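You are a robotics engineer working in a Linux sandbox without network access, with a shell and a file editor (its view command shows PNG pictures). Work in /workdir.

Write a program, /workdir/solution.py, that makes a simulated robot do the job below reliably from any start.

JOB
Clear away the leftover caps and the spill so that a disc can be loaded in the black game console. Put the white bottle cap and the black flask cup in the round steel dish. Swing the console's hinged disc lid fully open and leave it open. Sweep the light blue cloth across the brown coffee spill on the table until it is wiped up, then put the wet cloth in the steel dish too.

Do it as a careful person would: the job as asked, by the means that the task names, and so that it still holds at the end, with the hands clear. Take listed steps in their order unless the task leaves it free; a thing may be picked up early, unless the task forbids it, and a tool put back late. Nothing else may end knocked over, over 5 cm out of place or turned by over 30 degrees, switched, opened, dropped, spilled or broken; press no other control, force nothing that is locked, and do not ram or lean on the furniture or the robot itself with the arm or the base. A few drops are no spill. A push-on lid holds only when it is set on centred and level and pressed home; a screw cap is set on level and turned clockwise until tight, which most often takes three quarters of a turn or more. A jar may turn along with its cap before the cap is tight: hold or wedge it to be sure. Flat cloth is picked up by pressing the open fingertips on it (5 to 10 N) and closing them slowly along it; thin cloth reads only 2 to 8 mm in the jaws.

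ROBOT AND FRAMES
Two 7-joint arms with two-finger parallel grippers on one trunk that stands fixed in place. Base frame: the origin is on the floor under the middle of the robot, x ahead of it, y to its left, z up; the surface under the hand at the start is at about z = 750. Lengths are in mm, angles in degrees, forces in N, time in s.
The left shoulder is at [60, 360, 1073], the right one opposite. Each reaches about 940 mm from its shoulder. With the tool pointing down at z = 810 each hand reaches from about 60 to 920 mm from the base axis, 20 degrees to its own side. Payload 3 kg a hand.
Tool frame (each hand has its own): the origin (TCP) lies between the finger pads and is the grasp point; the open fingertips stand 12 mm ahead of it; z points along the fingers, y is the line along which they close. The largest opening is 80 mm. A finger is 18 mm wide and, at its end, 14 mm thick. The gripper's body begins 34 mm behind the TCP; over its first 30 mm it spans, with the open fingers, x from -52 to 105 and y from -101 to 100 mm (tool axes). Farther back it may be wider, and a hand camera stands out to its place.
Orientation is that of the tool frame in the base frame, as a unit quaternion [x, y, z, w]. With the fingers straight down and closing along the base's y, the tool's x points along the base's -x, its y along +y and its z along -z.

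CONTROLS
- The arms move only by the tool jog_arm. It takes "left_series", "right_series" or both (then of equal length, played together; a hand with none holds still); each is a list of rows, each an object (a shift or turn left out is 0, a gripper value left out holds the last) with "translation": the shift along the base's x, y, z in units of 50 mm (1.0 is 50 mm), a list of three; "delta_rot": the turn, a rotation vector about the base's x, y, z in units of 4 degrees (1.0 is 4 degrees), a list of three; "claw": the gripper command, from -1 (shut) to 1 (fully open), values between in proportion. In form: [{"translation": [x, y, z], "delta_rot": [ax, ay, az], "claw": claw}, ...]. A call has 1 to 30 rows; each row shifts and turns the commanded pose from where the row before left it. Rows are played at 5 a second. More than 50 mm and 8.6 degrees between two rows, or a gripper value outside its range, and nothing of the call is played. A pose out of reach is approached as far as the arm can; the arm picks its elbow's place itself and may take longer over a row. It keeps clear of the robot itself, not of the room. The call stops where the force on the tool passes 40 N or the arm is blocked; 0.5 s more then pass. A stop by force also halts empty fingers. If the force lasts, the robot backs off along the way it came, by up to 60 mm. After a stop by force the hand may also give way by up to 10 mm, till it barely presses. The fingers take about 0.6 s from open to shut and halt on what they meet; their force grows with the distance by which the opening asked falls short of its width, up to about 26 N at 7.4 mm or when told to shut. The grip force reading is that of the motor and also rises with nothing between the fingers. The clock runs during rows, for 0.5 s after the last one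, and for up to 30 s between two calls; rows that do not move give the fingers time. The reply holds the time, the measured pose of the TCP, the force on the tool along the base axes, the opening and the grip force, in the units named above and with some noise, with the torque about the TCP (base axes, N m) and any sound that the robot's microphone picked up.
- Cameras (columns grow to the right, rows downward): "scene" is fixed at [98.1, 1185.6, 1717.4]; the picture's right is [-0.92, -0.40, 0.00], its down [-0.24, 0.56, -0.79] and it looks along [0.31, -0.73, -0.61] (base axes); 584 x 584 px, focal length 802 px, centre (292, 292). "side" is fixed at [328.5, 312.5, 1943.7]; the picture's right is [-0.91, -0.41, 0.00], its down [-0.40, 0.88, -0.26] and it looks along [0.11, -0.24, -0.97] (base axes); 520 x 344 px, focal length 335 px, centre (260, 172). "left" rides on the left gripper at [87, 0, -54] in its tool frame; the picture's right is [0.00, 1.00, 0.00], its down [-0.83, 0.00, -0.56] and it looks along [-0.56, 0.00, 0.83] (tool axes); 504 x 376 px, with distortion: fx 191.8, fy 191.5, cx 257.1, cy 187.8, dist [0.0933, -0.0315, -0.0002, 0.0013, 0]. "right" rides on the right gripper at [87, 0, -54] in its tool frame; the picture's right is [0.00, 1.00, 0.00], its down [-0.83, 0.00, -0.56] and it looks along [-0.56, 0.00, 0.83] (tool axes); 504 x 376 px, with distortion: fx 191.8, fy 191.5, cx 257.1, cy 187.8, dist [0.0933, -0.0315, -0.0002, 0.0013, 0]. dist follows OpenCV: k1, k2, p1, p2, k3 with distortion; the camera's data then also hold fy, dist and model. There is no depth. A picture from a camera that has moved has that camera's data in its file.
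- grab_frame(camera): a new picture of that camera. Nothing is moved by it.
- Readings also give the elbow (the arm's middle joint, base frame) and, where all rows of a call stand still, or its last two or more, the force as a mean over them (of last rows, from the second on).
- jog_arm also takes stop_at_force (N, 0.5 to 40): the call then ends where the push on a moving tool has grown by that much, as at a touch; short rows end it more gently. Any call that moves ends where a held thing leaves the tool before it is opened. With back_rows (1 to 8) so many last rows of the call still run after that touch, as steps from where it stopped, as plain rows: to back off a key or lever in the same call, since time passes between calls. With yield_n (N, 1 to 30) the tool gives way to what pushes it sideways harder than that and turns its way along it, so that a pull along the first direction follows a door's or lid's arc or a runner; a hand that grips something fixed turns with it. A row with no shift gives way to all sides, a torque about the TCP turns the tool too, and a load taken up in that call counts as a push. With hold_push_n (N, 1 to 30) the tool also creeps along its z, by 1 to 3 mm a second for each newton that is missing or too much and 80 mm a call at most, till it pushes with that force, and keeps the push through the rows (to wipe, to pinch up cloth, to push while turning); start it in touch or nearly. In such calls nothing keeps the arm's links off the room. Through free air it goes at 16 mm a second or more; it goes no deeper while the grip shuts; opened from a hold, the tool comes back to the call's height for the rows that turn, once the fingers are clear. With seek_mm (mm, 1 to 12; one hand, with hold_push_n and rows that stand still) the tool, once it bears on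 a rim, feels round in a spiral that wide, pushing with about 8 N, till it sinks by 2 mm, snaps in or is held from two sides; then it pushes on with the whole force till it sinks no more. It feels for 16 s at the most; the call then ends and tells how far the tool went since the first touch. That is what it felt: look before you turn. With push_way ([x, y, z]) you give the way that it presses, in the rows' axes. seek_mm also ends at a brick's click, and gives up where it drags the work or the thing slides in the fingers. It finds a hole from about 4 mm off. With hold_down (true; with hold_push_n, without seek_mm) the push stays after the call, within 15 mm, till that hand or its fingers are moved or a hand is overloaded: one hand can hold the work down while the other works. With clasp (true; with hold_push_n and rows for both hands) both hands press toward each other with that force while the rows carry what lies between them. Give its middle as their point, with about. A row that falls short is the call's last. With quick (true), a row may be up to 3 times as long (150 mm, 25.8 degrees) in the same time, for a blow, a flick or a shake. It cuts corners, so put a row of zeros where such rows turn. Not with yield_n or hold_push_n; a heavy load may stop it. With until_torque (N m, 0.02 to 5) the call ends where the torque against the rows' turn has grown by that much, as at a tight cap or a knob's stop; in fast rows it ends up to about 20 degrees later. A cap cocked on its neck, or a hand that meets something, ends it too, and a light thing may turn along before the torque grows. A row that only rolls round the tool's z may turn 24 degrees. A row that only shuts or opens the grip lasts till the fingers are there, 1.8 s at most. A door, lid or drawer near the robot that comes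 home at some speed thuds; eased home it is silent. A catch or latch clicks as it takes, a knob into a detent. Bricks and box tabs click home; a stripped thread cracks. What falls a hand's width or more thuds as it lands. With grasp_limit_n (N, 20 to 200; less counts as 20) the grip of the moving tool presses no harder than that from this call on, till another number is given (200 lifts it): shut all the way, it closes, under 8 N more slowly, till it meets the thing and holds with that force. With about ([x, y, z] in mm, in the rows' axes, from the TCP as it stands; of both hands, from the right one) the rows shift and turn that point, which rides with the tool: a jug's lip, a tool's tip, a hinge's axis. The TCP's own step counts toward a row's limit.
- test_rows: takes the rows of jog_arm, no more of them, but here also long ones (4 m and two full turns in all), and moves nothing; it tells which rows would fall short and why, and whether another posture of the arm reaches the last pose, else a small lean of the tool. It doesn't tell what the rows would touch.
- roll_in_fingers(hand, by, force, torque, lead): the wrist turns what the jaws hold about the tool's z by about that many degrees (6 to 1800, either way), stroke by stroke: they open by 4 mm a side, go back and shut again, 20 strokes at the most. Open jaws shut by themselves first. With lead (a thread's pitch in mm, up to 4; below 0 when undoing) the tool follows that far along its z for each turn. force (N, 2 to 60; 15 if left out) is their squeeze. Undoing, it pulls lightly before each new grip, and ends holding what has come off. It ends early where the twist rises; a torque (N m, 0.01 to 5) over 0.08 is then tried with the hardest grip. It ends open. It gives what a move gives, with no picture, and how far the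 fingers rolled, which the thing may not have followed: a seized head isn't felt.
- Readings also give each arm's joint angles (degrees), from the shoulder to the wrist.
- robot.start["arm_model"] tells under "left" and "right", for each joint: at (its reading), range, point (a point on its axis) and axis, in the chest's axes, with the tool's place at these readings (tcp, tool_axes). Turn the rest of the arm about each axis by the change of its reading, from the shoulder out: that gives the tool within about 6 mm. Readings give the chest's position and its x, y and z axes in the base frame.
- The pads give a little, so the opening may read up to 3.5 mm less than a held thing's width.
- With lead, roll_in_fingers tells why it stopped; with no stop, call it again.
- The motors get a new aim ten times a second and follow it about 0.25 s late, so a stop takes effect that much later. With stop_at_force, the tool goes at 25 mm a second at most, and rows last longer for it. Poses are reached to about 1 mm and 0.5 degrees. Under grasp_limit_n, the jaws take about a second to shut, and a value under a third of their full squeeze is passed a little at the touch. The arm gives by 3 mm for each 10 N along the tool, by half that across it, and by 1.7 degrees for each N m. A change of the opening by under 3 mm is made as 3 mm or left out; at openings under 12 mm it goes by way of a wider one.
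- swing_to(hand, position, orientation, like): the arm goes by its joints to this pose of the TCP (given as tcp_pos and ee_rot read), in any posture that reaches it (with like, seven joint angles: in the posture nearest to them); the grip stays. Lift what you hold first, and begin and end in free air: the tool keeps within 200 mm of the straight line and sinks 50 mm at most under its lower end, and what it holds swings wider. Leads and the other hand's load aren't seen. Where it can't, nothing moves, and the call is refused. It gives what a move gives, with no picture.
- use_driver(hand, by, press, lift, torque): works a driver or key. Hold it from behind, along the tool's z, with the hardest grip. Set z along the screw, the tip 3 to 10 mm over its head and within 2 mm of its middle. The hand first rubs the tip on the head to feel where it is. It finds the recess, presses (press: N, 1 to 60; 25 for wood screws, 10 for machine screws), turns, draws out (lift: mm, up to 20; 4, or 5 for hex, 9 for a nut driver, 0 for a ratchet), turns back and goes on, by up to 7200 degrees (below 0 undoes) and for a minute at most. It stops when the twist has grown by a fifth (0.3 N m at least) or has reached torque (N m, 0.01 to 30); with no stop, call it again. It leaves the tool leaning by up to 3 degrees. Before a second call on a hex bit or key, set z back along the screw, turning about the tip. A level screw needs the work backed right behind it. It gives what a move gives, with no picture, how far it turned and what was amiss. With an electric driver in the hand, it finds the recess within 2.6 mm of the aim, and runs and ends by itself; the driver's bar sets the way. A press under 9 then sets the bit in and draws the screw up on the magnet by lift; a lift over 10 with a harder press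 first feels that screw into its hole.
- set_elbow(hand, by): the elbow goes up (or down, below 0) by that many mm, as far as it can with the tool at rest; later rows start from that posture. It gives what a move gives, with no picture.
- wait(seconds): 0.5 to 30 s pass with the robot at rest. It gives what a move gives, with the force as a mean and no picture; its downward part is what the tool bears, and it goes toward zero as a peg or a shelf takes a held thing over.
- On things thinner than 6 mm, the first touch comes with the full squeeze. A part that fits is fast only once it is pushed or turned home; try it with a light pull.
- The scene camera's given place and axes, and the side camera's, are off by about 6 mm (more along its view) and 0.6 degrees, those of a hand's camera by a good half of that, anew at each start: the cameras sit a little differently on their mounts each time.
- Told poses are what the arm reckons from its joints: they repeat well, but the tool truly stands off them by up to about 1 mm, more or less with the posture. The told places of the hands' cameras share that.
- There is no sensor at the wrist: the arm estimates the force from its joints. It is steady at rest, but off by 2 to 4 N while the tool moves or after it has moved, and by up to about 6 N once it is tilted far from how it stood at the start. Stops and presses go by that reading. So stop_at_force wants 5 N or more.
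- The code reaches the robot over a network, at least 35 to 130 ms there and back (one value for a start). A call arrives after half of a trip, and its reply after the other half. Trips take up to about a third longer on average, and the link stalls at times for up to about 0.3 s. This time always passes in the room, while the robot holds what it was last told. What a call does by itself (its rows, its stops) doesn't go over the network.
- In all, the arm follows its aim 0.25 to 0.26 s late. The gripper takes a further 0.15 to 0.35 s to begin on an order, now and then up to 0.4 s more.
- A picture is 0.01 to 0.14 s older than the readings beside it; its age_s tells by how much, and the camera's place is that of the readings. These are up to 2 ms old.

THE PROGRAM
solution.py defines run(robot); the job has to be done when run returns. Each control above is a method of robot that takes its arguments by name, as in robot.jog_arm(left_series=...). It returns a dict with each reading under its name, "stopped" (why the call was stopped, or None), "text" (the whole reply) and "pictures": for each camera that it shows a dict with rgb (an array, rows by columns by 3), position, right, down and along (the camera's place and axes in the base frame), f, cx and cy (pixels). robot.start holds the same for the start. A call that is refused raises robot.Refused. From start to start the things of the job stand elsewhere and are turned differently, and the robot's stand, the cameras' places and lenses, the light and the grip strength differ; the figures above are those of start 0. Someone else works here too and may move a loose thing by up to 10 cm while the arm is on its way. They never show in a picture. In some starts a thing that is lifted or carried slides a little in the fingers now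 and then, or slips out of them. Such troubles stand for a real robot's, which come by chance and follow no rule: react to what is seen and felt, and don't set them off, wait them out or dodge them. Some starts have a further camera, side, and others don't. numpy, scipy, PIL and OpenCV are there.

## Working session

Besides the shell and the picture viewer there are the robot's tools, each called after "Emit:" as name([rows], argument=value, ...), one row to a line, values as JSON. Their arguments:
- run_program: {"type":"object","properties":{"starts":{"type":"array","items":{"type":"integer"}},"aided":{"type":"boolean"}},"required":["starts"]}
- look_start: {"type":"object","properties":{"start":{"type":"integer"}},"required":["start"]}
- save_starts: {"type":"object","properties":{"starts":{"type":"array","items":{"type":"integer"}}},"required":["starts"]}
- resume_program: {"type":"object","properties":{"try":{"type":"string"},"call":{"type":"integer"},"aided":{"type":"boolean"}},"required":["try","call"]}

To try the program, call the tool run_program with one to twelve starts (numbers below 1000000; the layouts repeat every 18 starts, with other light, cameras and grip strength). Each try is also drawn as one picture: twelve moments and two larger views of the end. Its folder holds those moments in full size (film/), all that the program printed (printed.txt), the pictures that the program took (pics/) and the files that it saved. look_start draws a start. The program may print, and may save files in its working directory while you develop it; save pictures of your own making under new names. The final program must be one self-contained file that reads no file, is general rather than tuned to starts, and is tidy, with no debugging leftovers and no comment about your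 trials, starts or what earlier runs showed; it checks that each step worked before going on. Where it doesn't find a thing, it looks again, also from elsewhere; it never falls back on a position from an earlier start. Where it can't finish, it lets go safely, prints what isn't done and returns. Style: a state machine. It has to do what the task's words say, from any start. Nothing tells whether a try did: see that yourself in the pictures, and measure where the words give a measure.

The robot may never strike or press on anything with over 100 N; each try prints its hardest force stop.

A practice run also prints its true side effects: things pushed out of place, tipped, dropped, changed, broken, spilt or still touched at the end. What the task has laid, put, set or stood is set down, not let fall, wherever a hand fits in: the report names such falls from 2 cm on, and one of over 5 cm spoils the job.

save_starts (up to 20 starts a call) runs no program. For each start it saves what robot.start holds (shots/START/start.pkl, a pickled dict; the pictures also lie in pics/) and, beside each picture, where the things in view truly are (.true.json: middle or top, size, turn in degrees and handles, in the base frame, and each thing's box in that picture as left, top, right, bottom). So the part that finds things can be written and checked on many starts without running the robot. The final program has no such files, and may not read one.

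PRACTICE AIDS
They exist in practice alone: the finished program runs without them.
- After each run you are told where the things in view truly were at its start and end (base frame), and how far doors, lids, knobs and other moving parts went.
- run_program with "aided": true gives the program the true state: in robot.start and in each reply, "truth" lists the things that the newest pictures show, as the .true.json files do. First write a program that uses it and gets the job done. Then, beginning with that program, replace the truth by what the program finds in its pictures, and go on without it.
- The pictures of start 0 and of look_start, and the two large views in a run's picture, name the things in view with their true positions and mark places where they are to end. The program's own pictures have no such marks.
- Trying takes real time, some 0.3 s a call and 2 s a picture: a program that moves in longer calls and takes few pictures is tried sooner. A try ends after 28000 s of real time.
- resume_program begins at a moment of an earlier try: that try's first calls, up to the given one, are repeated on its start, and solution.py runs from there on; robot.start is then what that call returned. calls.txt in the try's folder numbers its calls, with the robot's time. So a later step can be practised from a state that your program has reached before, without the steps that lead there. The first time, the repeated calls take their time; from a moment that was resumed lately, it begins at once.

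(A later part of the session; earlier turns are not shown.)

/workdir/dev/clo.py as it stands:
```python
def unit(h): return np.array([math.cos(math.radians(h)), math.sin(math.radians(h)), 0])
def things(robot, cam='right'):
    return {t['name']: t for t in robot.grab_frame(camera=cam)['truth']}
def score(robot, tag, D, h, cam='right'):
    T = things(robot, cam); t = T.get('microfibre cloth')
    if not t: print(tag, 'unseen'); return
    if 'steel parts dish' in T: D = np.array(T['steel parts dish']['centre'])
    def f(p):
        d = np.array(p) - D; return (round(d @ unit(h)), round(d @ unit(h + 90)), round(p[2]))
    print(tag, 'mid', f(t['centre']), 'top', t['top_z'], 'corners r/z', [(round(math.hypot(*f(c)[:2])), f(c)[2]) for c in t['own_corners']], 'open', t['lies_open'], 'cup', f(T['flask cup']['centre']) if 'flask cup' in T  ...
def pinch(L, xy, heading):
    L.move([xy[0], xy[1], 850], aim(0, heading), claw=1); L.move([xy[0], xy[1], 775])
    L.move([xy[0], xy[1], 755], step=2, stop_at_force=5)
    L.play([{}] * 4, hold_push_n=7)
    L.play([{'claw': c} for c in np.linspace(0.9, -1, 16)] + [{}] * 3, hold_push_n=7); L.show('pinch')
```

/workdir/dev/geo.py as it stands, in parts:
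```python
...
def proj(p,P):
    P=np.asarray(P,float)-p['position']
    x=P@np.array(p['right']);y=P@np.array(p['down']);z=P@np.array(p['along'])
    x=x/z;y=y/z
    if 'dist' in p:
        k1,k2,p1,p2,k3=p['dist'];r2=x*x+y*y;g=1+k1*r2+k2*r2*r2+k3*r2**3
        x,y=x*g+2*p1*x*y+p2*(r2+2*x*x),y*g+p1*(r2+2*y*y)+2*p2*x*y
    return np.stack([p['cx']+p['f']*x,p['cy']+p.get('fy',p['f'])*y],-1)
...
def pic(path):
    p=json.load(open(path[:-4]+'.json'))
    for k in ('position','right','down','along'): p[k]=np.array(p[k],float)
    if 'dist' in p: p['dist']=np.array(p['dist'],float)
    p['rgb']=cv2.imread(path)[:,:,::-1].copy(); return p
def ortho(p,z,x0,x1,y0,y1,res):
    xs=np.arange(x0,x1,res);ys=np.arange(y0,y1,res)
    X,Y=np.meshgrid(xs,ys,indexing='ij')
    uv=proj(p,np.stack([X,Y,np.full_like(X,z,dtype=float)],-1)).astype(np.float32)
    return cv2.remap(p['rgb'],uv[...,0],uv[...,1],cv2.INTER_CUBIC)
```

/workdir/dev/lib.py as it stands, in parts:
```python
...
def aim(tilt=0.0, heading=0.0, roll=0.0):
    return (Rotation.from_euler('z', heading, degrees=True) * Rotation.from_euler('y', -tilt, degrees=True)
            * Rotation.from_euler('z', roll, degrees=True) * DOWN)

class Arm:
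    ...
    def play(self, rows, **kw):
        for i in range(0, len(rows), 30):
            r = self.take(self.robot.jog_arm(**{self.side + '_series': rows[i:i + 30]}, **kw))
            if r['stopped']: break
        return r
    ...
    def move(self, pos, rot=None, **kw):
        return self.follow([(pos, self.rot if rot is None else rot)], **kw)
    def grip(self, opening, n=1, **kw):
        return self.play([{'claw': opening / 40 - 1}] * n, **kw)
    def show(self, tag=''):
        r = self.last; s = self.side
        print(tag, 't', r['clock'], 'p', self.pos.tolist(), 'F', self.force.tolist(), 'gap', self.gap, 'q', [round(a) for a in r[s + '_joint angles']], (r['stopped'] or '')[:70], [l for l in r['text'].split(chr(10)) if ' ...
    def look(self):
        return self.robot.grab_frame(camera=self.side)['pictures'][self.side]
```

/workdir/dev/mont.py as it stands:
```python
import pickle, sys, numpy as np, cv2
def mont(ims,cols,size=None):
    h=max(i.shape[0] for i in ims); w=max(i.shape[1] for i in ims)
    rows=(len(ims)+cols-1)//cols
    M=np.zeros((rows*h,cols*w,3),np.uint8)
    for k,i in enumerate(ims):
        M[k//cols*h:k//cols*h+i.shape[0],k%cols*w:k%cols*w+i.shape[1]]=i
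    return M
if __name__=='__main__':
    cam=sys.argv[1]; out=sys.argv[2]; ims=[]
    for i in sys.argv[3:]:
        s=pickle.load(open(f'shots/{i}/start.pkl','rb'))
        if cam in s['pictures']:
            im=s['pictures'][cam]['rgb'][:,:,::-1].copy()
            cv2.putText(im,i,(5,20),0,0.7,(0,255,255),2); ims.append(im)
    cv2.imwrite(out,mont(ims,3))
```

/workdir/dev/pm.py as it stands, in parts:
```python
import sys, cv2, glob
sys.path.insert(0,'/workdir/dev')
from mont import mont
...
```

View /workdir/view/a.png

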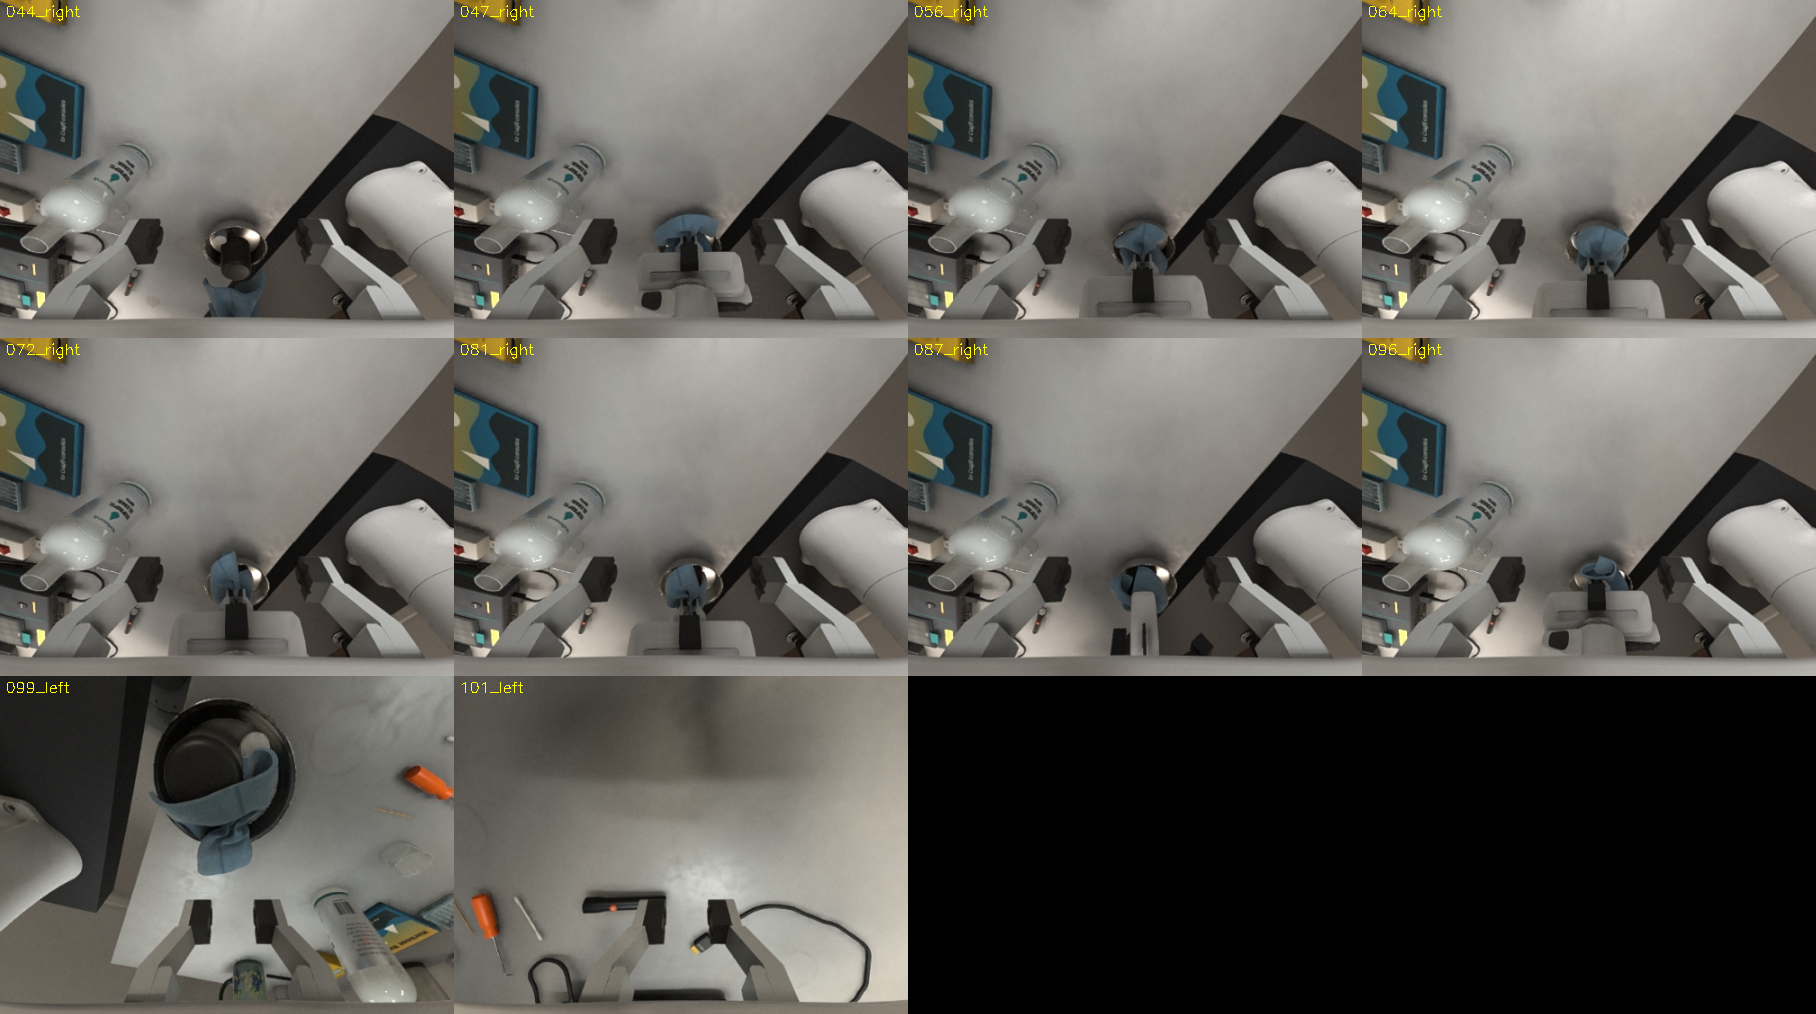

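Emit:
resume_program(try="runs/010_start0", call=30, aided=true)

```text
start 0: the program ran to its end; ended at 101 s after 27 calls; force stops 0; side effects: none; picture: runs/011_start0/film.png
truly, at the start (base frame, mm): bottle cap middle [750.0, 220.0, 819.0], turned -90.0 degrees; steel parts dish middle [298.0, -114.0, 771.0], turned -105.0 degrees; flask cup middle [820.0, 270.0, 844.0], turned -90.0 degrees; disc lid middle [796.0, 253.0, 809.0], turned to -0.0 degrees (shut 0.0, open 100.0); microfibre cloth middle [350.0, 478.0, 753.0], its own corners [[254.0, 561.0, 754.0], [266.0, 383.0, 753.0], [445.0, 395.0, 755.0], [434.0, 574.0, 753.0]], 100% lying open; console power button middle [722.0, 116.0, 807.0], slid to -0.0 (shut 0.0, open 2.0); console power plug middle [657.0, 102.0, 779.0], turned -90.0 degrees; hook pick middle [545.0, -5.0, 758.0], turned 1.0 degrees; cotton bud middle [520.0, 42.0, 752.0], turned 17.0 degrees; small glass dish middle [575.0, -95.0, 767.0], turned -90.0 degrees; console power cord middle [692.0, 46.0, 763.0]; alcohol bottle middle [571.0, -226.0, 846.0], turned -30.0 degrees; wooden toothpick middle [515.0, -52.0, 751.0], turned 13.0 degrees; torch button middle [495.0, 170.0, 770.0], slid to -0.0 (shut 0.0, open 2.0); power strip switch middle [772.0, -25.0, 783.0], turned to 12.0 degrees (shut -12.0, open 12.0); pocket torch middle [495.0, 185.0, 760.0], turned -90.0 degrees
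truly, at the end (base frame, mm): bottle cap middle [343.0, -105.0, 773.0], turned -107.0 degrees; steel parts dish middle [297.0, -111.0, 771.0], turned -105.0 degrees; flask cup middle [283.0, -90.0, 797.0], turned -151.0 degrees; disc lid middle [796.0, 253.0, 809.0], turned to -0.0 degrees (shut 0.0, open 100.0); microfibre cloth middle [304.0, -137.0, 802.0], its own corners [[324.0, -67.0, 779.0], [233.0, -89.0, 790.0], [257.0, -187.0, 789.0], [321.0, -130.0, 767.0]], 33% lying open; alcohol bottle middle [571.0, -226.0, 846.0], turned -30.0 degrees; wooden toothpick middle [515.0, -52.0, 751.0], turned 13.0 degrees; hook pick middle [545.0, -5.0, 758.0], turned 1.0 degrees; flowered mug middle [559.0, -570.0, 802.0], turned -132.0 degrees; small glass dish middle [575.0, -95.0, 767.0], turned -90.0 degrees; cotton bud middle [520.0, 42.0, 752.0], turned 17.0 degrees; tester switch middle [720.0, -407.0, 780.0], slid to 0.0 (shut 0.0, open 12.0); torch button middle [495.0, 170.0, 770.0], slid to -0.0 (shut 0.0, open 2.0); lead tester middle [735.0, -430.0, 764.0], turned -90.0 degrees; pocket torch middle [495.0, 185.0, 760.0], turned -90.0 degrees; blue case lid middle [745.0, -256.0, 763.0], turned to -0.0 degrees (shut 0.0, open 178.0)
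truly, parts that move: disc lid turns from 0 (shut) to 100 (open) degrees: -0 at the start, -0 to -0 on the way, -0 at the end; console power button slides from 0 (shut) to 2 (open) mm: -0 at the start, -0 to -0 on the way, -0 at the end; torch button slides from 0 (shut) to 2 (open) mm: -0 at the start, -0 to -0 on the way, -0 at the end; power strip switch turns from -12 (shut) to 12 (open) degrees: 12 at the start, 12 to 12 on the way, 12 at the end; right thumb stick turns from 0 (shut) to 20 (open) degrees: 0 at the start, 0 to 0 on the way, 0 at the end; right stick dome turns from 0 (shut) to 20 (open) degrees: -0 at the start, -0 to -0 on the way, -0 at the end; number four button slides from 0 (shut) to 2 (open) mm: -0 at the start, -0 to -0 on the way, -0 at the end; test button slides from 0 (shut) to 2 (open) mm: -0 at the start, -0 to -0 on the way, -0 at the end
hang mid (25, -1, 892) top 939.0 corners r/z [(55, 857), (69, 863), (84, 837), (73, 837)] open 0.34 cup (-24, -1, 797) dish [298.0, -113.0]
   at 26 851.1
t25 mid mid (21, -5, 825) top 867.0 corners r/z [(42, 791), (60, 794), (71, 797), (55, 778)] open 0.34 cup (-24, -1, 797) dish [298.0, -113.0]
   at 28 845.9
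t25 mid (21, -5, 821) top 864.0 corners r/z [(40, 786), (59, 791), (71, 797), (54, 778)] open 0.35 cup (-26, 0, 799) dish [298.0, -113.0]
hang mid (24, -2, 892) top 939.0 corners r/z [(48, 856), (65, 861), (76, 835), (62, 832)] open 0.32 cup (-23, -2, 797) dish [298.0, -113.0]
   at 30 850.7
t45 mid mid (24, -4, 824) top 869.0 corners r/z [(39, 790), (61, 795), (71, 797), (38, 778)] open 0.33 cup (-23, -2, 797) dish [298.0, -113.0]
   at 36 821.1
   at 33 790.3
t45 mid (27, -6, 790) top 838.0 corners r/z [(52, 778), (70, 795), (76, 797), (50, 779)] open 0.28 cup (-25, -3, 797) dish [297.0, -111.0]
   at 15 859.9
t45b mid mid (15, -5, 831) top 875.0 corners r/z [(30, 790), (63, 802), (69, 793), (32, 775)] open 0.33 cup (-25, -2, 797) dish [297.0, -111.0]
   at 38 829.9
   at 36 790.4
t45b mid (29, -5, 790) top 838.0 corners r/z [(46, 780), (68, 799), (79, 795), (28, 766)] open 0.26 cup (-25, -2, 797) dish [297.0, -111.0]
released mid (26, -5, 802) top 843.0 corners r/z [(52, 779), (67, 790), (86, 789), (31, 767)] open 0.33 cup (-25, -3, 797) dish [297.0, -111.0]
```

```bash
cd /workdir; python3 - <<'E'
import sys,glob; sys.path.insert(0,'dev')
from geo import *
from mont import mont
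ims=[]
fs=sorted(glob.glob('runs/011_start0/pics/*.png'))
for f in fs[-2:]:
    p=pic(f); u,v=proj(p,[297,-111,800]).astype(int); r=75 if 'left' in f else 55
    ims.append(cv2.resize(p['rgb'][max(0,v-r):v+r,u-r:u+r,::-1],(500,500),interpolation=cv2.INTER_CUBIC))
cv2.imwrite('view/a.png',mont(ims,2))
E
```

```text
(no output)
```

View /workdir/view/a.png

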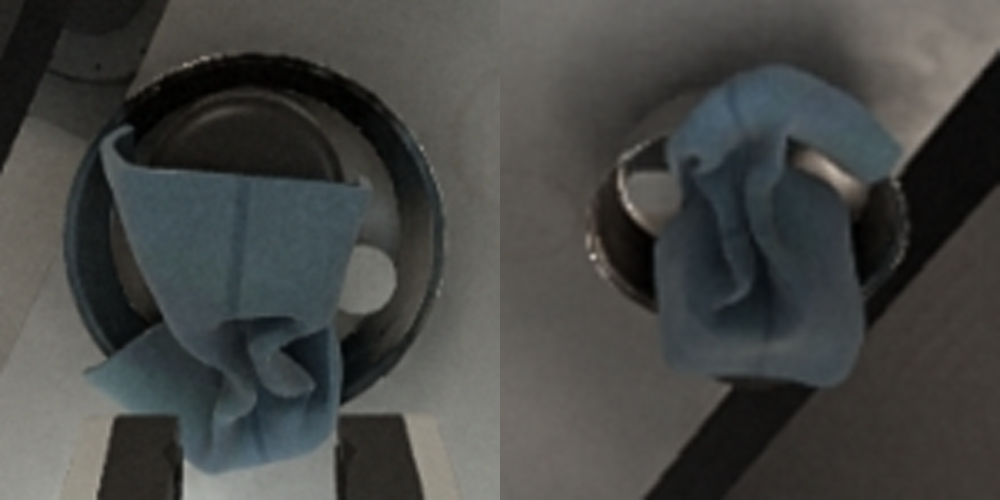

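```bash
cd /workdir; cat >> dev/clo.py <<'E'
Z = np.array([0, 0, 1.])
def outside(p, D):
    xs = np.arange(-160, 160, 2.); X, Y = np.meshgrid(xs, xs, indexing='ij')
    P = np.stack([X + D[0], Y + D[1], np.full_like(X, 795)], -1) - p['position']
    x, y, z = P @ p['right'], P @ p['down'], P @ p['along']; x /= z; y /= z
    r2 = x * x + y * y; g = 1 + p['dist'][0] * r2 + p['dist'][1] * r2 * r2
    im = cv2.remap(p['rgb'], (p['cx'] + p['f'] * x * g).astype('f4'), (p['cy'] + p['f'] * y * g).astype('f4'), 1).astype(float)
    m = (im[..., 2] > 1.22 * im[..., 0]) & (im[..., 2] > 45) & (np.hypot(X, Y) < 150)
    return round((m & (np.hypot(X, Y) > 75)).sum() * 4 / 324, 1)
def final(robot, L, tag, D, h):
    L.move(D + 40 * unit(h) + 930 * Z, aim(-25, h), claw=1)
    print('   outside %', outside(L.look(), D)); score(robot, tag, D, h, 'left')
def relay(robot, L, D, h):
    L.move(D + 30 * unit(h) + 870 * Z, aim(-10, h), claw=0.6); L.move(D + 36 * unit(h) + 795 * Z, step=6, stop_at_force=6); L.grip(0)
    L.move(L.pos + 170 * Z, step=25); L.move([400, 430, 930], aim(0)); L.move([400, 430, 800], step=25); L.move([400, 430, 772], step=8); L.grip(80); L.move([400, 430, 950], aim(-15))
    t = things(robot, 'left')['microfibre cloth']; print('   relaid', t['lies_open'], t['top_z']); return t
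def trial(robot, L, t, tag, D, h, e, diag, path, opening, after=None):
    c = np.array(t['own_corners']); d = c[1] - c[0]; a = (math.degrees(math.atan2(d[1], d[0])) + diag + 45) % 90 - 45
    xy = np.array(t['centre']) + e * unit(a)
    L.move([xy[0], xy[1], 850], aim(0, a), claw=1); L.move([xy[0], xy[1], 778])
    L.move([xy[0], xy[1], 755], step=3, stop_at_force=5)
    L.play([{}] * 3 + [{'claw': c} for c in np.linspace(0.9, -1, 16)] + [{}] * 3, hold_push_n=7); g = L.gap
    L.move([430, 380, 950], step=25); u = unit(h)
    L.move(D + path[0][0] * u + 950 * Z, aim(path[0][2], h), step=30)
    for s, z, tl in path: L.move(D + s * u + z * Z, aim(tl, h), step=6, stop_at_force=9)
    print('   gap', g, 'end', round((L.pos - D) @ u), L.pos[2])
    L.grip(opening); L.move(L.pos + 110 * Z + 10 * u, step=15)
    if after: after()
    final(robot, L, tag, D, h)
E
cat > dev/e10.py <<'E'
def run(robot):
    L, R = Arm(robot, 'left'), Arm(robot, 'right')
    D = np.array([298, -113, 0.]); h = -63.3
    R.move([430, -400, 1050], aim(-5, 100)); L.move([400, 430, 950], aim(-15))
    t = things(robot, 'left')['microfibre cloth']
    A = [(15, 860, -45), (38, 830, -35), (36, 786, -20)]
    B = [(25, 875, -50), (38, 835, -35), (36, 786, -20)]
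    for tag, e, diag, path, op in [('far+25', 25, 0, A, 40), ('near-25', -25, 0, B, 40), ('diag', 0, 45, B, 40), ('diag far', 30, 45, A, 40), ('near-55', -55, 0, [(35, 910, -45), (38, 850, -25), (36, 795, -15)], 40)]:
        trial(robot, L, t, tag, D, h, e, diag, path, op)
        t = relay(robot, L, D, h)
E
cat dev/lib.py dev/clo.py dev/e10.py > solution.py
```

```text
(no output)
```

Emit:
resume_program(try="runs/009_start0", call=22, aided=true)

```text
start 0: the program ran to its end; ended at 328 s after 123 calls; force stops 0; side effects: none; picture: runs/012_start0/film.png
truly, at the start (base frame, mm): bottle cap middle [750.0, 220.0, 819.0], turned -90.0 degrees; steel parts dish middle [298.0, -114.0, 771.0], turned -105.0 degrees; flask cup middle [820.0, 270.0, 844.0], turned -90.0 degrees; disc lid middle [796.0, 253.0, 809.0], turned to -0.0 degrees (shut 0.0, open 100.0); microfibre cloth middle [350.0, 478.0, 753.0], its own corners [[254.0, 561.0, 754.0], [266.0, 383.0, 753.0], [445.0, 395.0, 755.0], [434.0, 574.0, 753.0]], 100% lying open; console power button middle [722.0, 116.0, 807.0], slid to -0.0 (shut 0.0, open 2.0); console power plug middle [657.0, 102.0, 779.0], turned -90.0 degrees; hook pick middle [545.0, -5.0, 758.0], turned 1.0 degrees; cotton bud middle [520.0, 42.0, 752.0], turned 17.0 degrees; small glass dish middle [575.0, -95.0, 767.0], turned -90.0 degrees; console power cord middle [692.0, 46.0, 763.0]; alcohol bottle middle [571.0, -226.0, 846.0], turned -30.0 degrees; wooden toothpick middle [515.0, -52.0, 751.0], turned 13.0 degrees; torch button middle [495.0, 170.0, 770.0], slid to -0.0 (shut 0.0, open 2.0); power strip switch middle [772.0, -25.0, 783.0], turned to 12.0 degrees (shut -12.0, open 12.0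); pocket torch middle [495.0, 185.0, 760.0], turned -90.0 degrees
truly, at the end (base frame, mm): bottle cap middle [340.0, -88.0, 773.0], turned -114.0 degrees; steel parts dish middle [300.0, -112.0, 771.0], turned -107.0 degrees; flask cup middle [285.0, -93.0, 797.0], turned -164.0 degrees; disc lid middle [796.0, 253.0, 809.0], turned to -0.0 degrees (shut 0.0, open 100.0); microfibre cloth middle [414.0, 385.0, 766.0], its own corners [[360.0, 437.0, 764.0], [357.0, 433.0, 756.0], [424.0, 410.0, 753.0], [466.0, 419.0, 761.0]], 33% lying open; console video plug middle [565.0, 297.0, 755.0], turned -140.0 degrees; alcohol bottle middle [571.0, -226.0, 846.0], turned -30.0 degrees; pocket torch middle [495.0, 185.0, 760.0], turned -90.0 degrees; video lead middle [662.0, 451.0, 754.0]; torch button middle [495.0, 170.0, 770.0], slid to -0.0 (shut 0.0, open 2.0); flowered mug middle [559.0, -570.0, 802.0], turned -132.0 degrees; right thumb stick middle [557.0, 691.0, 791.0], turned to 0.0 degrees (shut 0.0, open 20.0); right stick dome middle [557.0, 691.0, 778.0], turned to -0.0 degrees (shut 0.0, open 20.0); number four button middle [532.0, 706.0, 779.0], slid to -0.0 (shut 0.0, open 2.0); number three button middle [532.0, 725.0, 779.0], slid to -0.0 (shut 0.0, open 2.0); small usb plug middle [626.0, 648.0, 754.0], turned 175.0 degrees
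truly, parts that move: disc lid turns from 0 (shut) to 100 (open) degrees: -0 at the start, -0 to -0 on the way, -0 at the end; console power button slides from 0 (shut) to 2 (open) mm: -0 at the start, -0 to -0 on the way, -0 at the end; torch button slides from 0 (shut) to 2 (open) mm: -0 at the start, -0 to -0 on the way, -0 at the end; power strip switch turns from -12 (shut) to 12 (open) degrees: 12 at the start, 12 to 12 on the way, 12 at the end; right thumb stick turns from 0 (shut) to 20 (open) degrees: 0 at the start, 0 to 0 on the way, 0 at the end; right stick dome turns from 0 (shut) to 20 (open) degrees: -0 at the start, -0 to -0 on the way, -0 at the end; number four button slides from 0 (shut) to 2 (open) mm: -0 at the start, -0 to -0 on the way, -0 at the end; test button slides from 0 (shut) to 2 (open) mm: -0 at the start, -0 to -0 on the way, -0 at the end
   gap 10.7 end 37 787.4
   outside % 6.6
far+25 mid (22, 6, 806) top 838.0 corners r/z [(62, 778), (65, 788), (47, 767), (72, 795)] open 0.41 cup (-24, -3, 797) dish [298.0, -110.0]
   relaid 0.56 787.0
   gap 9.6 end 36 793.4
   outside % 4.9
near-25 mid (43, -3, 798) top 839.0 corners r/z [(61, 784), (60, 802), (63, 775), (65, 759)] open 0.33 cup (-25, -2, 797) dish [300.0, -112.0]
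   relaid 0.48 790.0
   gap 11.0 end 36 788.4
   outside % 2.3
diag mid (31, -10, 811) top 852.0 corners r/z [(40, 802), (63, 785), (28, 784), (34, 770)] open 0.27 cup (-23, -6, 797) dish [300.0, -112.0]
   relaid 0.39 799.0
   gap 9.0 end 36 786.6
   outside % 3.3
diag far mid (24, 1, 809) top 845.0 corners r/z [(74, 796), (56, 803), (49, 785), (76, 753)] open 0.45 cup (-25, -3, 797) dish [300.0, -112.0]
   relaid 0.46 796.0
   gap 6.4 end 36 795.1
   outside % 6.5
near-55 mid (59, -19, 790) top 832.0 corners r/z [(18, 783), (16, 779), (50, 768), (75, 762)] open 0.23 cup (-24, -5, 797) dish [300.0, -112.0]
   relaid 0.33 792.0
```

```bash
cd /workdir; python3 - <<'E'
import sys,glob; sys.path.insert(0,'dev')
from geo import *
from mont import mont
A=[];B=[]
for f in sorted(glob.glob('runs/012_start0/pics/*_left.png')):
    p=pic(f)
    if p['position'][1]<0: A.append(ortho(p,795,180,420,-232,8,0.8)[:,:,::-1])
    elif p['position'][2]>1000 and abs(p['position'][1]-430)<10: B.append(ortho(p,755,280,520,300,540,0.8)[:,:,::-1])
print(len(A),len(B))
cv2.imwrite('view/a.png',mont(A[::2][-5:]+B[-5:],5))
E
```

```text
10 6
```

View /workdir/view/a.png

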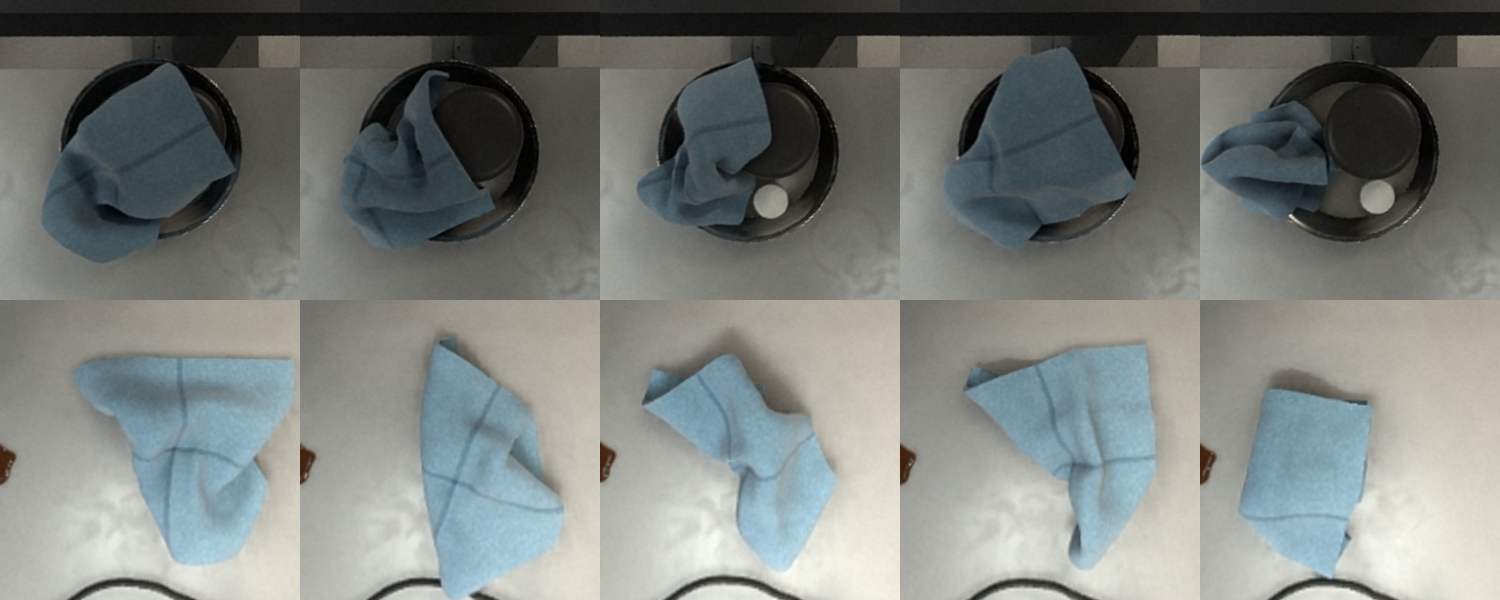

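```bash
cd /workdir; cat >> dev/clo.py <<'E'
def pinch_at(L, xy, a, opening=80, n=16):
    L.move([xy[0], xy[1], 850], aim(0, a), claw=opening / 40 - 1); L.move([xy[0], xy[1], 790])
    L.move([xy[0], xy[1], 755], step=3, stop_at_force=5)
    L.play([{}] * 4 + [{'claw': c} for c in np.linspace(opening / 40 - 1.1, -1, n)] + [{}] * 3, hold_push_n=7); print('   gap', L.gap, L.pos)
def lower(L, D, h, path, force=9, step=6):
    for s, w, z, tl in path:
        L.move(D + s * unit(h) + w * unit(h + 90) + z * Z, aim(tl, h), step=step, stop_at_force=force)
        if L.last['stopped']: print('   stopped', (s, w, z), L.pos)
E
cat > dev/e11.py <<'E'
def run(robot):
    L, R = Arm(robot, 'left'), Arm(robot, 'right')
    D = np.array([298, -113, 0.]); h = -63.3; u = unit(h)
    R.move([520, -20, 1010], aim(25, 200)); R.show('obs'); L.move([400, 430, 950], aim(-15))
    t = things(robot, 'left')['microfibre cloth']
    c = np.array(t['centre']); corner = np.array([445, 395, 755.]); d = corner - c; a = math.degrees(math.atan2(d[1], d[0]))
    pinch_at(L, corner - 38 * unit(a), a + 180 - 90, 50, 10) if False else pinch_at(L, corner - 38 * unit(a), a, 50, 10)
    R.move([520, -330, 1030], aim(25, 135)); R.show('obs')
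    L.move([400, 430, 1030], step=20); t = things(robot, 'left').get('microfibre cloth'); print(t and t['own_corners'], L.pos)
    L.move(D + 36 * u + 1030 * Z, aim(0, h), step=25); score(robot, 'hang', D, h)
    for p in [(38, 0, 960, 0), (38, 0, 900, 0), (38, 0, 850, -10), (38, 0, 805, -20)]:
        lower(L, D, h, [p]); score(robot, str(p), D, h)
    L.grip(30); L.move(L.pos + 110 * Z + 10 * u, step=15)
    final(robot, L, 'corner', D, h)
E
cat dev/lib.py dev/clo.py dev/e11.py > solution.py
cat > dev/shot.py <<'E'
import sys,glob; sys.path.insert(0,'/workdir/dev')
from geo import *
from mont import mont
# shot.py run n x y z radius_mm : crops of the last n pictures round a point
run,n=sys.argv[1],int(sys.argv[2]); P=np.array([float(a) for a in sys.argv[3:6]]); rad=float(sys.argv[6]); ims=[]
for f in sorted(glob.glob(f'/workdir/runs/{run}*/pics/*.png'))[-n:]:
    p=pic(f); d=(P-p['position'])@p['along']; u,v=proj(p,P); r=min(250,rad*p['f']/max(d,50))
    M=np.array([[r/150,0,u-r],[0,r/150,v-r]])
    im=cv2.warpAffine(p['rgb'][:,:,::-1].copy(),M,(300,300),flags=cv2.INTER_CUBIC|cv2.WARP_INVERSE_MAP)
    cv2.putText(im,f.split('/')[-1][:-4],(5,16),0,0.5,(0,255,255),1); ims.append(im)
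cv2.imwrite('/workdir/view/a.png',mont(ims,min(6,len(ims))))
E
sed -i 's/    R.move(\[520, -20, 1010\], aim(25, 200)); R.show(.obs.); /    /; s/pinch_at(L, corner - 38 \* unit(a), a + 180 - 90, 50, 10) if False else //' dev/e11.py; cat dev/lib.py dev/clo.py dev/e11.py > solution.py
```

```text
(no output)
```

Emit:
resume_program(try="runs/009_start0", call=22, aided=true)

```text
start 0: the program ran to its end; ended at 87 s after 24 calls; force stops 0; side effects: cloth was laid on the spill, not wiped over it; picture: runs/013_start0/film.png
truly, at the start (base frame, mm): bottle cap middle [750.0, 220.0, 819.0], turned -90.0 degrees; steel parts dish middle [298.0, -114.0, 771.0], turned -105.0 degrees; flask cup middle [820.0, 270.0, 844.0], turned -90.0 degrees; disc lid middle [796.0, 253.0, 809.0], turned to -0.0 degrees (shut 0.0, open 100.0); microfibre cloth middle [350.0, 478.0, 753.0], its own corners [[254.0, 561.0, 754.0], [266.0, 383.0, 753.0], [445.0, 395.0, 755.0], [434.0, 574.0, 753.0]], 100% lying open; console power button middle [722.0, 116.0, 807.0], slid to -0.0 (shut 0.0, open 2.0); console power plug middle [657.0, 102.0, 779.0], turned -90.0 degrees; hook pick middle [545.0, -5.0, 758.0], turned 1.0 degrees; cotton bud middle [520.0, 42.0, 752.0], turned 17.0 degrees; small glass dish middle [575.0, -95.0, 767.0], turned -90.0 degrees; console power cord middle [692.0, 46.0, 763.0]; alcohol bottle middle [571.0, -226.0, 846.0], turned -30.0 degrees; wooden toothpick middle [515.0, -52.0, 751.0], turned 13.0 degrees; torch button middle [495.0, 170.0, 770.0], slid to -0.0 (shut 0.0, open 2.0); power strip switch middle [772.0, -25.0, 783.0], turned to 12.0 degrees (shut -12.0, open 12.0); pocket torch middle [495.0, 185.0, 760.0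], turned -90.0 degrees
truly, at the end (base frame, mm): bottle cap middle [338.0, -116.0, 773.0], turned -108.0 degrees; steel parts dish middle [298.0, -113.0, 771.0], turned -105.0 degrees; flask cup middle [286.0, -92.0, 797.0], turned -148.0 degrees; disc lid middle [796.0, 253.0, 809.0], turned to -0.0 degrees (shut 0.0, open 100.0); microfibre cloth middle [290.0, -129.0, 819.0], its own corners [[268.0, -130.0, 815.0], [311.0, -146.0, 768.0], [326.0, -176.0, 794.0], [343.0, -73.0, 811.0]], 32% lying open; alcohol bottle middle [571.0, -226.0, 846.0], turned -30.0 degrees; wooden toothpick middle [515.0, -52.0, 751.0], turned 13.0 degrees; hook pick middle [545.0, -5.0, 758.0], turned 1.0 degrees; small glass dish middle [575.0, -95.0, 767.0], turned -90.0 degrees; cotton bud middle [520.0, 42.0, 752.0], turned 17.0 degrees; flowered mug middle [559.0, -570.0, 802.0], turned -132.0 degrees; blue case lid middle [745.0, -256.0, 763.0], turned to -0.0 degrees (shut 0.0, open 178.0); lead tester middle [735.0, -430.0, 764.0], turned -90.0 degrees; disc case middle [745.0, -255.0, 756.0], turned -90.0 degrees; pocket torch middle [495.0, 185.0, 760.0], turned -90.0 degrees; dusting brush middle [722.0, -566.0, 753.0], turned 10.0 degrees
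truly, parts that move: disc lid turns from 0 (shut) to 100 (open) degrees: -0 at the start, -0 to -0 on the way, -0 at the end; console power button slides from 0 (shut) to 2 (open) mm: -0 at the start, -0 to -0 on the way, -0 at the end; torch button slides from 0 (shut) to 2 (open) mm: -0 at the start, -0 to -0 on the way, -0 at the end; power strip switch turns from -12 (shut) to 12 (open) degrees: 12 at the start, 12 to 12 on the way, 12 at the end; right thumb stick turns from 0 (shut) to 20 (open) degrees: 0 at the start, 0 to 0 on the way, 0 at the end; right stick dome turns from 0 (shut) to 20 (open) degrees: -0 at the start, -0 to -0 on the way, -0 at the end; number four button slides from 0 (shut) to 2 (open) mm: -0 at the start, -0 to -0 on the way, -0 at the end; link button slides from 0 (shut) to 2 (open) mm: -0 at the start, -0 to -0 on the way, -0 at the end
   gap 6.7 [417.4 420.5 765.7]
obs t 61.6 p [520.0, -330.3, 1030.6] F [0.6, -0.7, 0.8] gap 80.0 q [66, -4, -68, 125, 14, 75, -142]  []
[[329.0, 436.0, 838.0], [407.0, 452.0, 893.0], [428.0, 403.0, 1027.0], [425.0, 473.0, 900.0]] [ 400.3  430.5 1027.7]
hang mid (17, -9, 945) top 1034.0 corners r/z [(58, 840), (34, 894), (75, 1029), (60, 904)] open 0.23 cup (-24, -1, 797) dish [298.0, -113.0]
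(38, 0, 960, 0) mid (11, -13, 881) top 965.0 corners r/z [(36, 815), (26, 824), (77, 960), (60, 835)] open 0.25 cup (-24, -1, 797) dish [298.0, -113.0]
(38, 0, 900, 0) mid (6, -19, 841) top 904.0 corners r/z [(34, 816), (30, 767), (78, 899), (64, 827)] open 0.29 cup (-24, -1, 797) dish [298.0, -113.0]
(38, 0, 850, -10) mid (5, -17, 831) top 872.0 corners r/z [(34, 815), (30, 766), (76, 843), (64, 824)] open 0.3 cup (-24, -1, 797) dish [298.0, -113.0]
(38, 0, 805, -20) mid (11, -16, 818) top 859.0 corners r/z [(35, 815), (32, 767), (73, 795), (56, 807)] open 0.27 cup (-24, -1, 797) dish [298.0, -113.0]
   outside % 1.1
corner mid (11, -14, 819) top 859.0 corners r/z [(34, 815), (35, 768), (69, 794), (60, 811)] open 0.32 cup (-24, -1, 797) dish [298.0, -113.0]
```

```bash
cd /workdir; python3 dev/shot.py 013 7 305 -128 850 150
```

```text
(no output)
```

View /workdir/view/a.png

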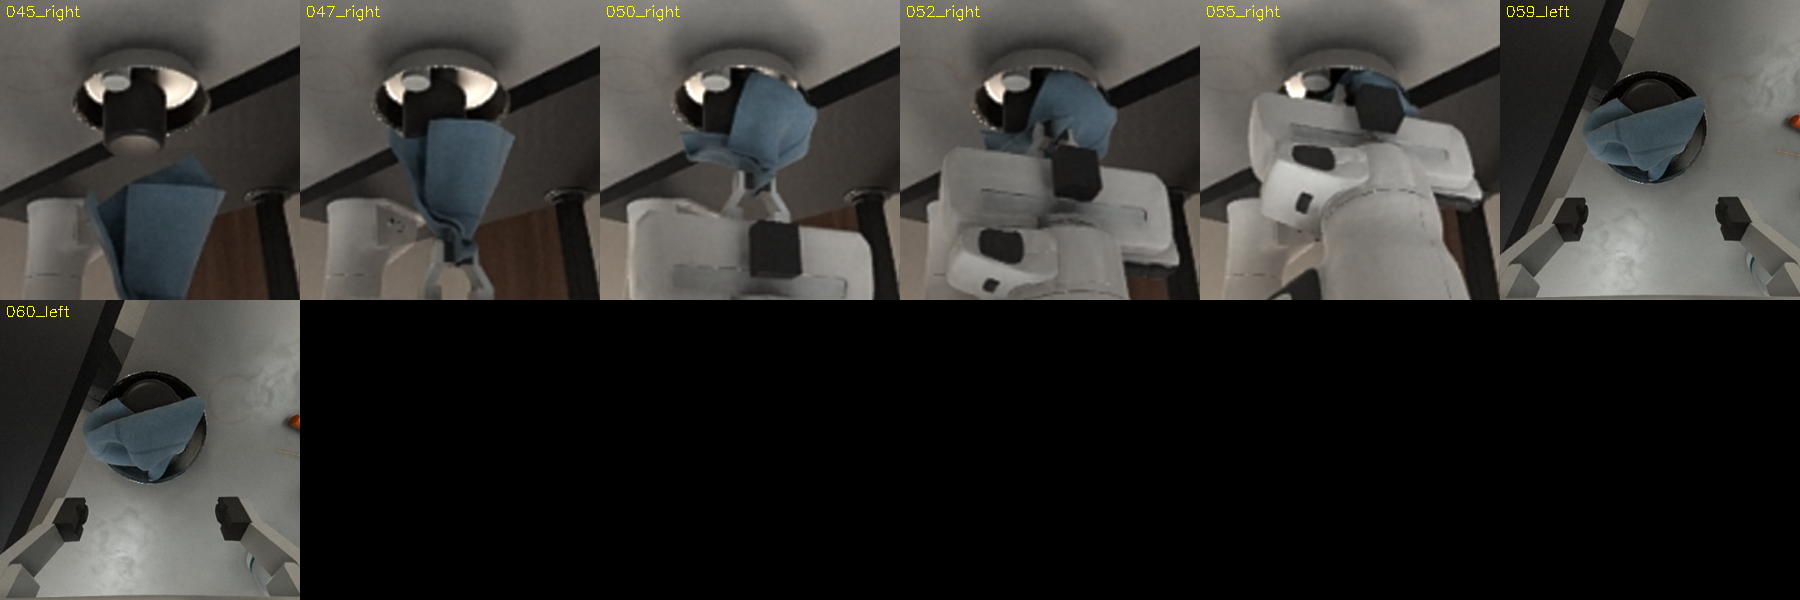

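```bash
cd /workdir; cat > dev/e12.py <<'E'
def run(robot):
    L, R = Arm(robot, 'left'), Arm(robot, 'right')
    D = np.array([298, -113, 0.]); h = -63.3; u = unit(h)
    R.move([520, -330, 1030], aim(25, 135))
    c = np.array([350, 478, 753.]); corner = np.array([445, 395, 755.]); d = corner - c; a = math.degrees(math.atan2(d[1], d[0]))
    pinch_at(L, corner - 38 * unit(a), a, 50, 10)
    L.move([400, 430, 1030], step=20)
    for tag, path in [('a', [(85, 8, 990, 0), (75, 8, 960, 0), (60, 8, 920, 0), (45, 8, 860, -10), (38, 0, 800, -20)]),
                      ('b', [(85, 8, 990, 0), (75, 8, 960, 0), (55, 8, 920, 0), (45, 40, 870, -10), (38, 0, 830, -20), (30, -25, 800, -20)])]:
        L.move(D + path[0][0] * u + 1030 * Z, aim(0, h), step=25)
        for p in path:
            lower(L, D, h, [p]); score(robot, str(p), D, h)
        if tag == 'a': L.move(D + 50 * u + 1030 * Z, aim(0, h), step=15)
    L.grip(30); L.move(L.pos + 110 * Z + 10 * u, step=15)
    final(robot, L, 'corner', D, h)
E
cat dev/lib.py dev/clo.py dev/e12.py > solution.py
```

```text
(no output)
```

Emit:
resume_program(try="runs/009_start0", call=22, aided=true)

```text
start 0: the program ran to its end; ended at 113 s after 36 calls; force stops 0; side effects: cloth was laid on the spill, not wiped over it; picture: runs/014_start0/film.png
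truly, at the start (base frame, mm): bottle cap middle [750.0, 220.0, 819.0], turned -90.0 degrees; steel parts dish middle [298.0, -114.0, 771.0], turned -105.0 degrees; flask cup middle [820.0, 270.0, 844.0], turned -90.0 degrees; disc lid middle [796.0, 253.0, 809.0], turned to -0.0 degrees (shut 0.0, open 100.0); microfibre cloth middle [350.0, 478.0, 753.0], its own corners [[254.0, 561.0, 754.0], [266.0, 383.0, 753.0], [445.0, 395.0, 755.0], [434.0, 574.0, 753.0]], 100% lying open; console power button middle [722.0, 116.0, 807.0], slid to -0.0 (shut 0.0, open 2.0); console power plug middle [657.0, 102.0, 779.0], turned -90.0 degrees; hook pick middle [545.0, -5.0, 758.0], turned 1.0 degrees; cotton bud middle [520.0, 42.0, 752.0], turned 17.0 degrees; small glass dish middle [575.0, -95.0, 767.0], turned -90.0 degrees; console power cord middle [692.0, 46.0, 763.0]; alcohol bottle middle [571.0, -226.0, 846.0], turned -30.0 degrees; wooden toothpick middle [515.0, -52.0, 751.0], turned 13.0 degrees; torch button middle [495.0, 170.0, 770.0], slid to -0.0 (shut 0.0, open 2.0); power strip switch middle [772.0, -25.0, 783.0], turned to 12.0 degrees (shut -12.0, open 12.0); pocket torch middle [495.0, 185.0, 760.0], turned -90.0 degrees
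truly, at the end (base frame, mm): bottle cap middle [332.0, -124.0, 773.0], turned -114.0 degrees; steel parts dish middle [287.0, -110.0, 771.0], turned -116.0 degrees; flask cup middle [273.0, -90.0, 797.0], turned -170.0 degrees; disc lid middle [796.0, 253.0, 809.0], turned to -0.0 degrees (shut 0.0, open 100.0); microfibre cloth middle [290.0, -138.0, 798.0], its own corners [[261.0, -201.0, 791.0], [319.0, -160.0, 767.0], [275.0, -183.0, 804.0], [340.0, -71.0, 783.0]], 24% lying open; alcohol bottle middle [571.0, -226.0, 846.0], turned -30.0 degrees; wooden toothpick middle [515.0, -52.0, 751.0], turned 13.0 degrees; hook pick middle [545.0, -5.0, 758.0], turned 1.0 degrees; small glass dish middle [575.0, -95.0, 767.0], turned -90.0 degrees; cotton bud middle [520.0, 42.0, 752.0], turned 17.0 degrees; flowered mug middle [559.0, -570.0, 802.0], turned -132.0 degrees; blue case lid middle [745.0, -256.0, 763.0], turned to -0.0 degrees (shut 0.0, open 178.0); lead tester middle [735.0, -430.0, 764.0], turned -90.0 degrees; disc case middle [745.0, -255.0, 756.0], turned -90.0 degrees; pocket torch middle [495.0, 185.0, 760.0], turned -90.0 degrees; dusting brush middle [722.0, -566.0, 753.0], turned 10.0 degrees
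truly, parts that move: disc lid turns from 0 (shut) to 100 (open) degrees: -0 at the start, -0 to -0 on the way, -0 at the end; console power button slides from 0 (shut) to 2 (open) mm: -0 at the start, -0 to -0 on the way, -0 at the end; torch button slides from 0 (shut) to 2 (open) mm: -0 at the start, -0 to -0 on the way, -0 at the end; power strip switch turns from -12 (shut) to 12 (open) degrees: 12 at the start, 12 to 12 on the way, 12 at the end; blue case lid turns from 0 (shut) to 178 (open) degrees: -0 at the start, -0 to -0 on the way, -0 at the end; monitor power button slides from 0 (shut) to 2 (open) mm: -0 at the start, -0 to -0 on the way, -0 at the end; right thumb stick turns from 0 (shut) to 20 (open) degrees: 0 at the start, 0 to 0 on the way, 0 at the end; right stick dome turns from 0 (shut) to 20 (open) degrees: -0 at the start, -0 to -0 on the way, -0 at the end
   gap 6.7 [416.6 419.8 765.9]
(85, 8, 990, 0) mid (60, 7, 905) top 994.0 corners r/z [(37, 799), (85, 855), (124, 991), (107, 865)] open 0.24 cup (-24, -1, 797) dish [298.0, -113.0]
(75, 8, 960, 0) mid (52, 3, 876) top 964.0 corners r/z [(40, 771), (74, 825), (115, 961), (100, 836)] open 0.23 cup (-24, -1, 797) dish [298.0, -113.0]
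(60, 8, 920, 0) mid (36, -2, 838) top 924.0 corners r/z [(59, 767), (58, 784), (100, 921), (90, 797)] open 0.19 cup (-24, -1, 797) dish [298.0, -113.0]
(45, 8, 860, -10) mid (24, -4, 811) top 868.0 corners r/z [(59, 767), (58, 767), (83, 853), (69, 794)] open 0.23 cup (-24, -1, 797) dish [298.0, -113.0]
(38, 0, 800, -20) mid (25, -6, 792) top 838.0 corners r/z [(57, 766), (58, 768), (74, 796), (69, 795)] open 0.22 cup (-25, -4, 797) dish [298.0, -113.0]
(85, 8, 990, 0) mid (67, -1, 911) top 996.0 corners r/z [(90, 811), (70, 861), (123, 991), (72, 871)] open 0.2 cup (-25, -4, 797) dish [298.0, -113.0]
(75, 8, 960, 0) mid (56, -1, 883) top 967.0 corners r/z [(84, 791), (62, 832), (114, 962), (67, 841)] open 0.21 cup (-25, -4, 797) dish [298.0, -113.0]
(55, 8, 920, 0) mid (38, -4, 844) top 926.0 corners r/z [(87, 788), (45, 789), (94, 921), (67, 803)] open 0.21 cup (-25, -4, 797) dish [298.0, -113.0]
(45, 40, 870, -10) mid (24, 5, 817) top 878.0 corners r/z [(87, 790), (58, 766), (92, 865), (64, 784)] open 0.28 cup (-25, -4, 797) dish [298.0, -113.0]
(38, 0, 830, -20) mid (23, -4, 808) top 862.0 corners r/z [(87, 790), (58, 767), (76, 819), (64, 783)] open 0.26 cup (-24, -7, 797) dish [298.0, -113.0]
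(30, -25, 800, -20) mid (25, -13, 793) top 838.0 corners r/z [(88, 796), (59, 769), (76, 795), (65, 781)] open 0.23 cup (-23, -8, 797) dish [287.0, -110.0]
   outside % 3.4
corner mid (26, -10, 798) top 848.0 corners r/z [(95, 791), (59, 767), (74, 804), (66, 783)] open 0.24 cup (-24, -4, 797) dish [287.0, -110.0]
```

```bash
cd /workdir
python3 - <<'E'
import sys,glob; sys.path.insert(0,'dev')
from geo import *
from mont import mont
ims=[]
for f in ['runs/004_start10/pics/009_left.png','runs/003_start10/pics/005_left.png','runs/003_start10/pics/017_left.png']+sorted(glob.glob('runs/012_start0/pics/*_left.png'))[-1:]+['shots/1/pics/000_left.png','shots/5/pics/000_right.png']:
    im=cv2.imread(f)[230:310,120:390]
    ims.append(((cv2.resize(im,None,fx=3,fy=3,interpolation=cv2.INTER_CUBIC)/255.)**0.7*255).astype(np.uint8))
cv2.imwrite('view/a.png',mont(ims,2))
E
```

```text
(no output)
```

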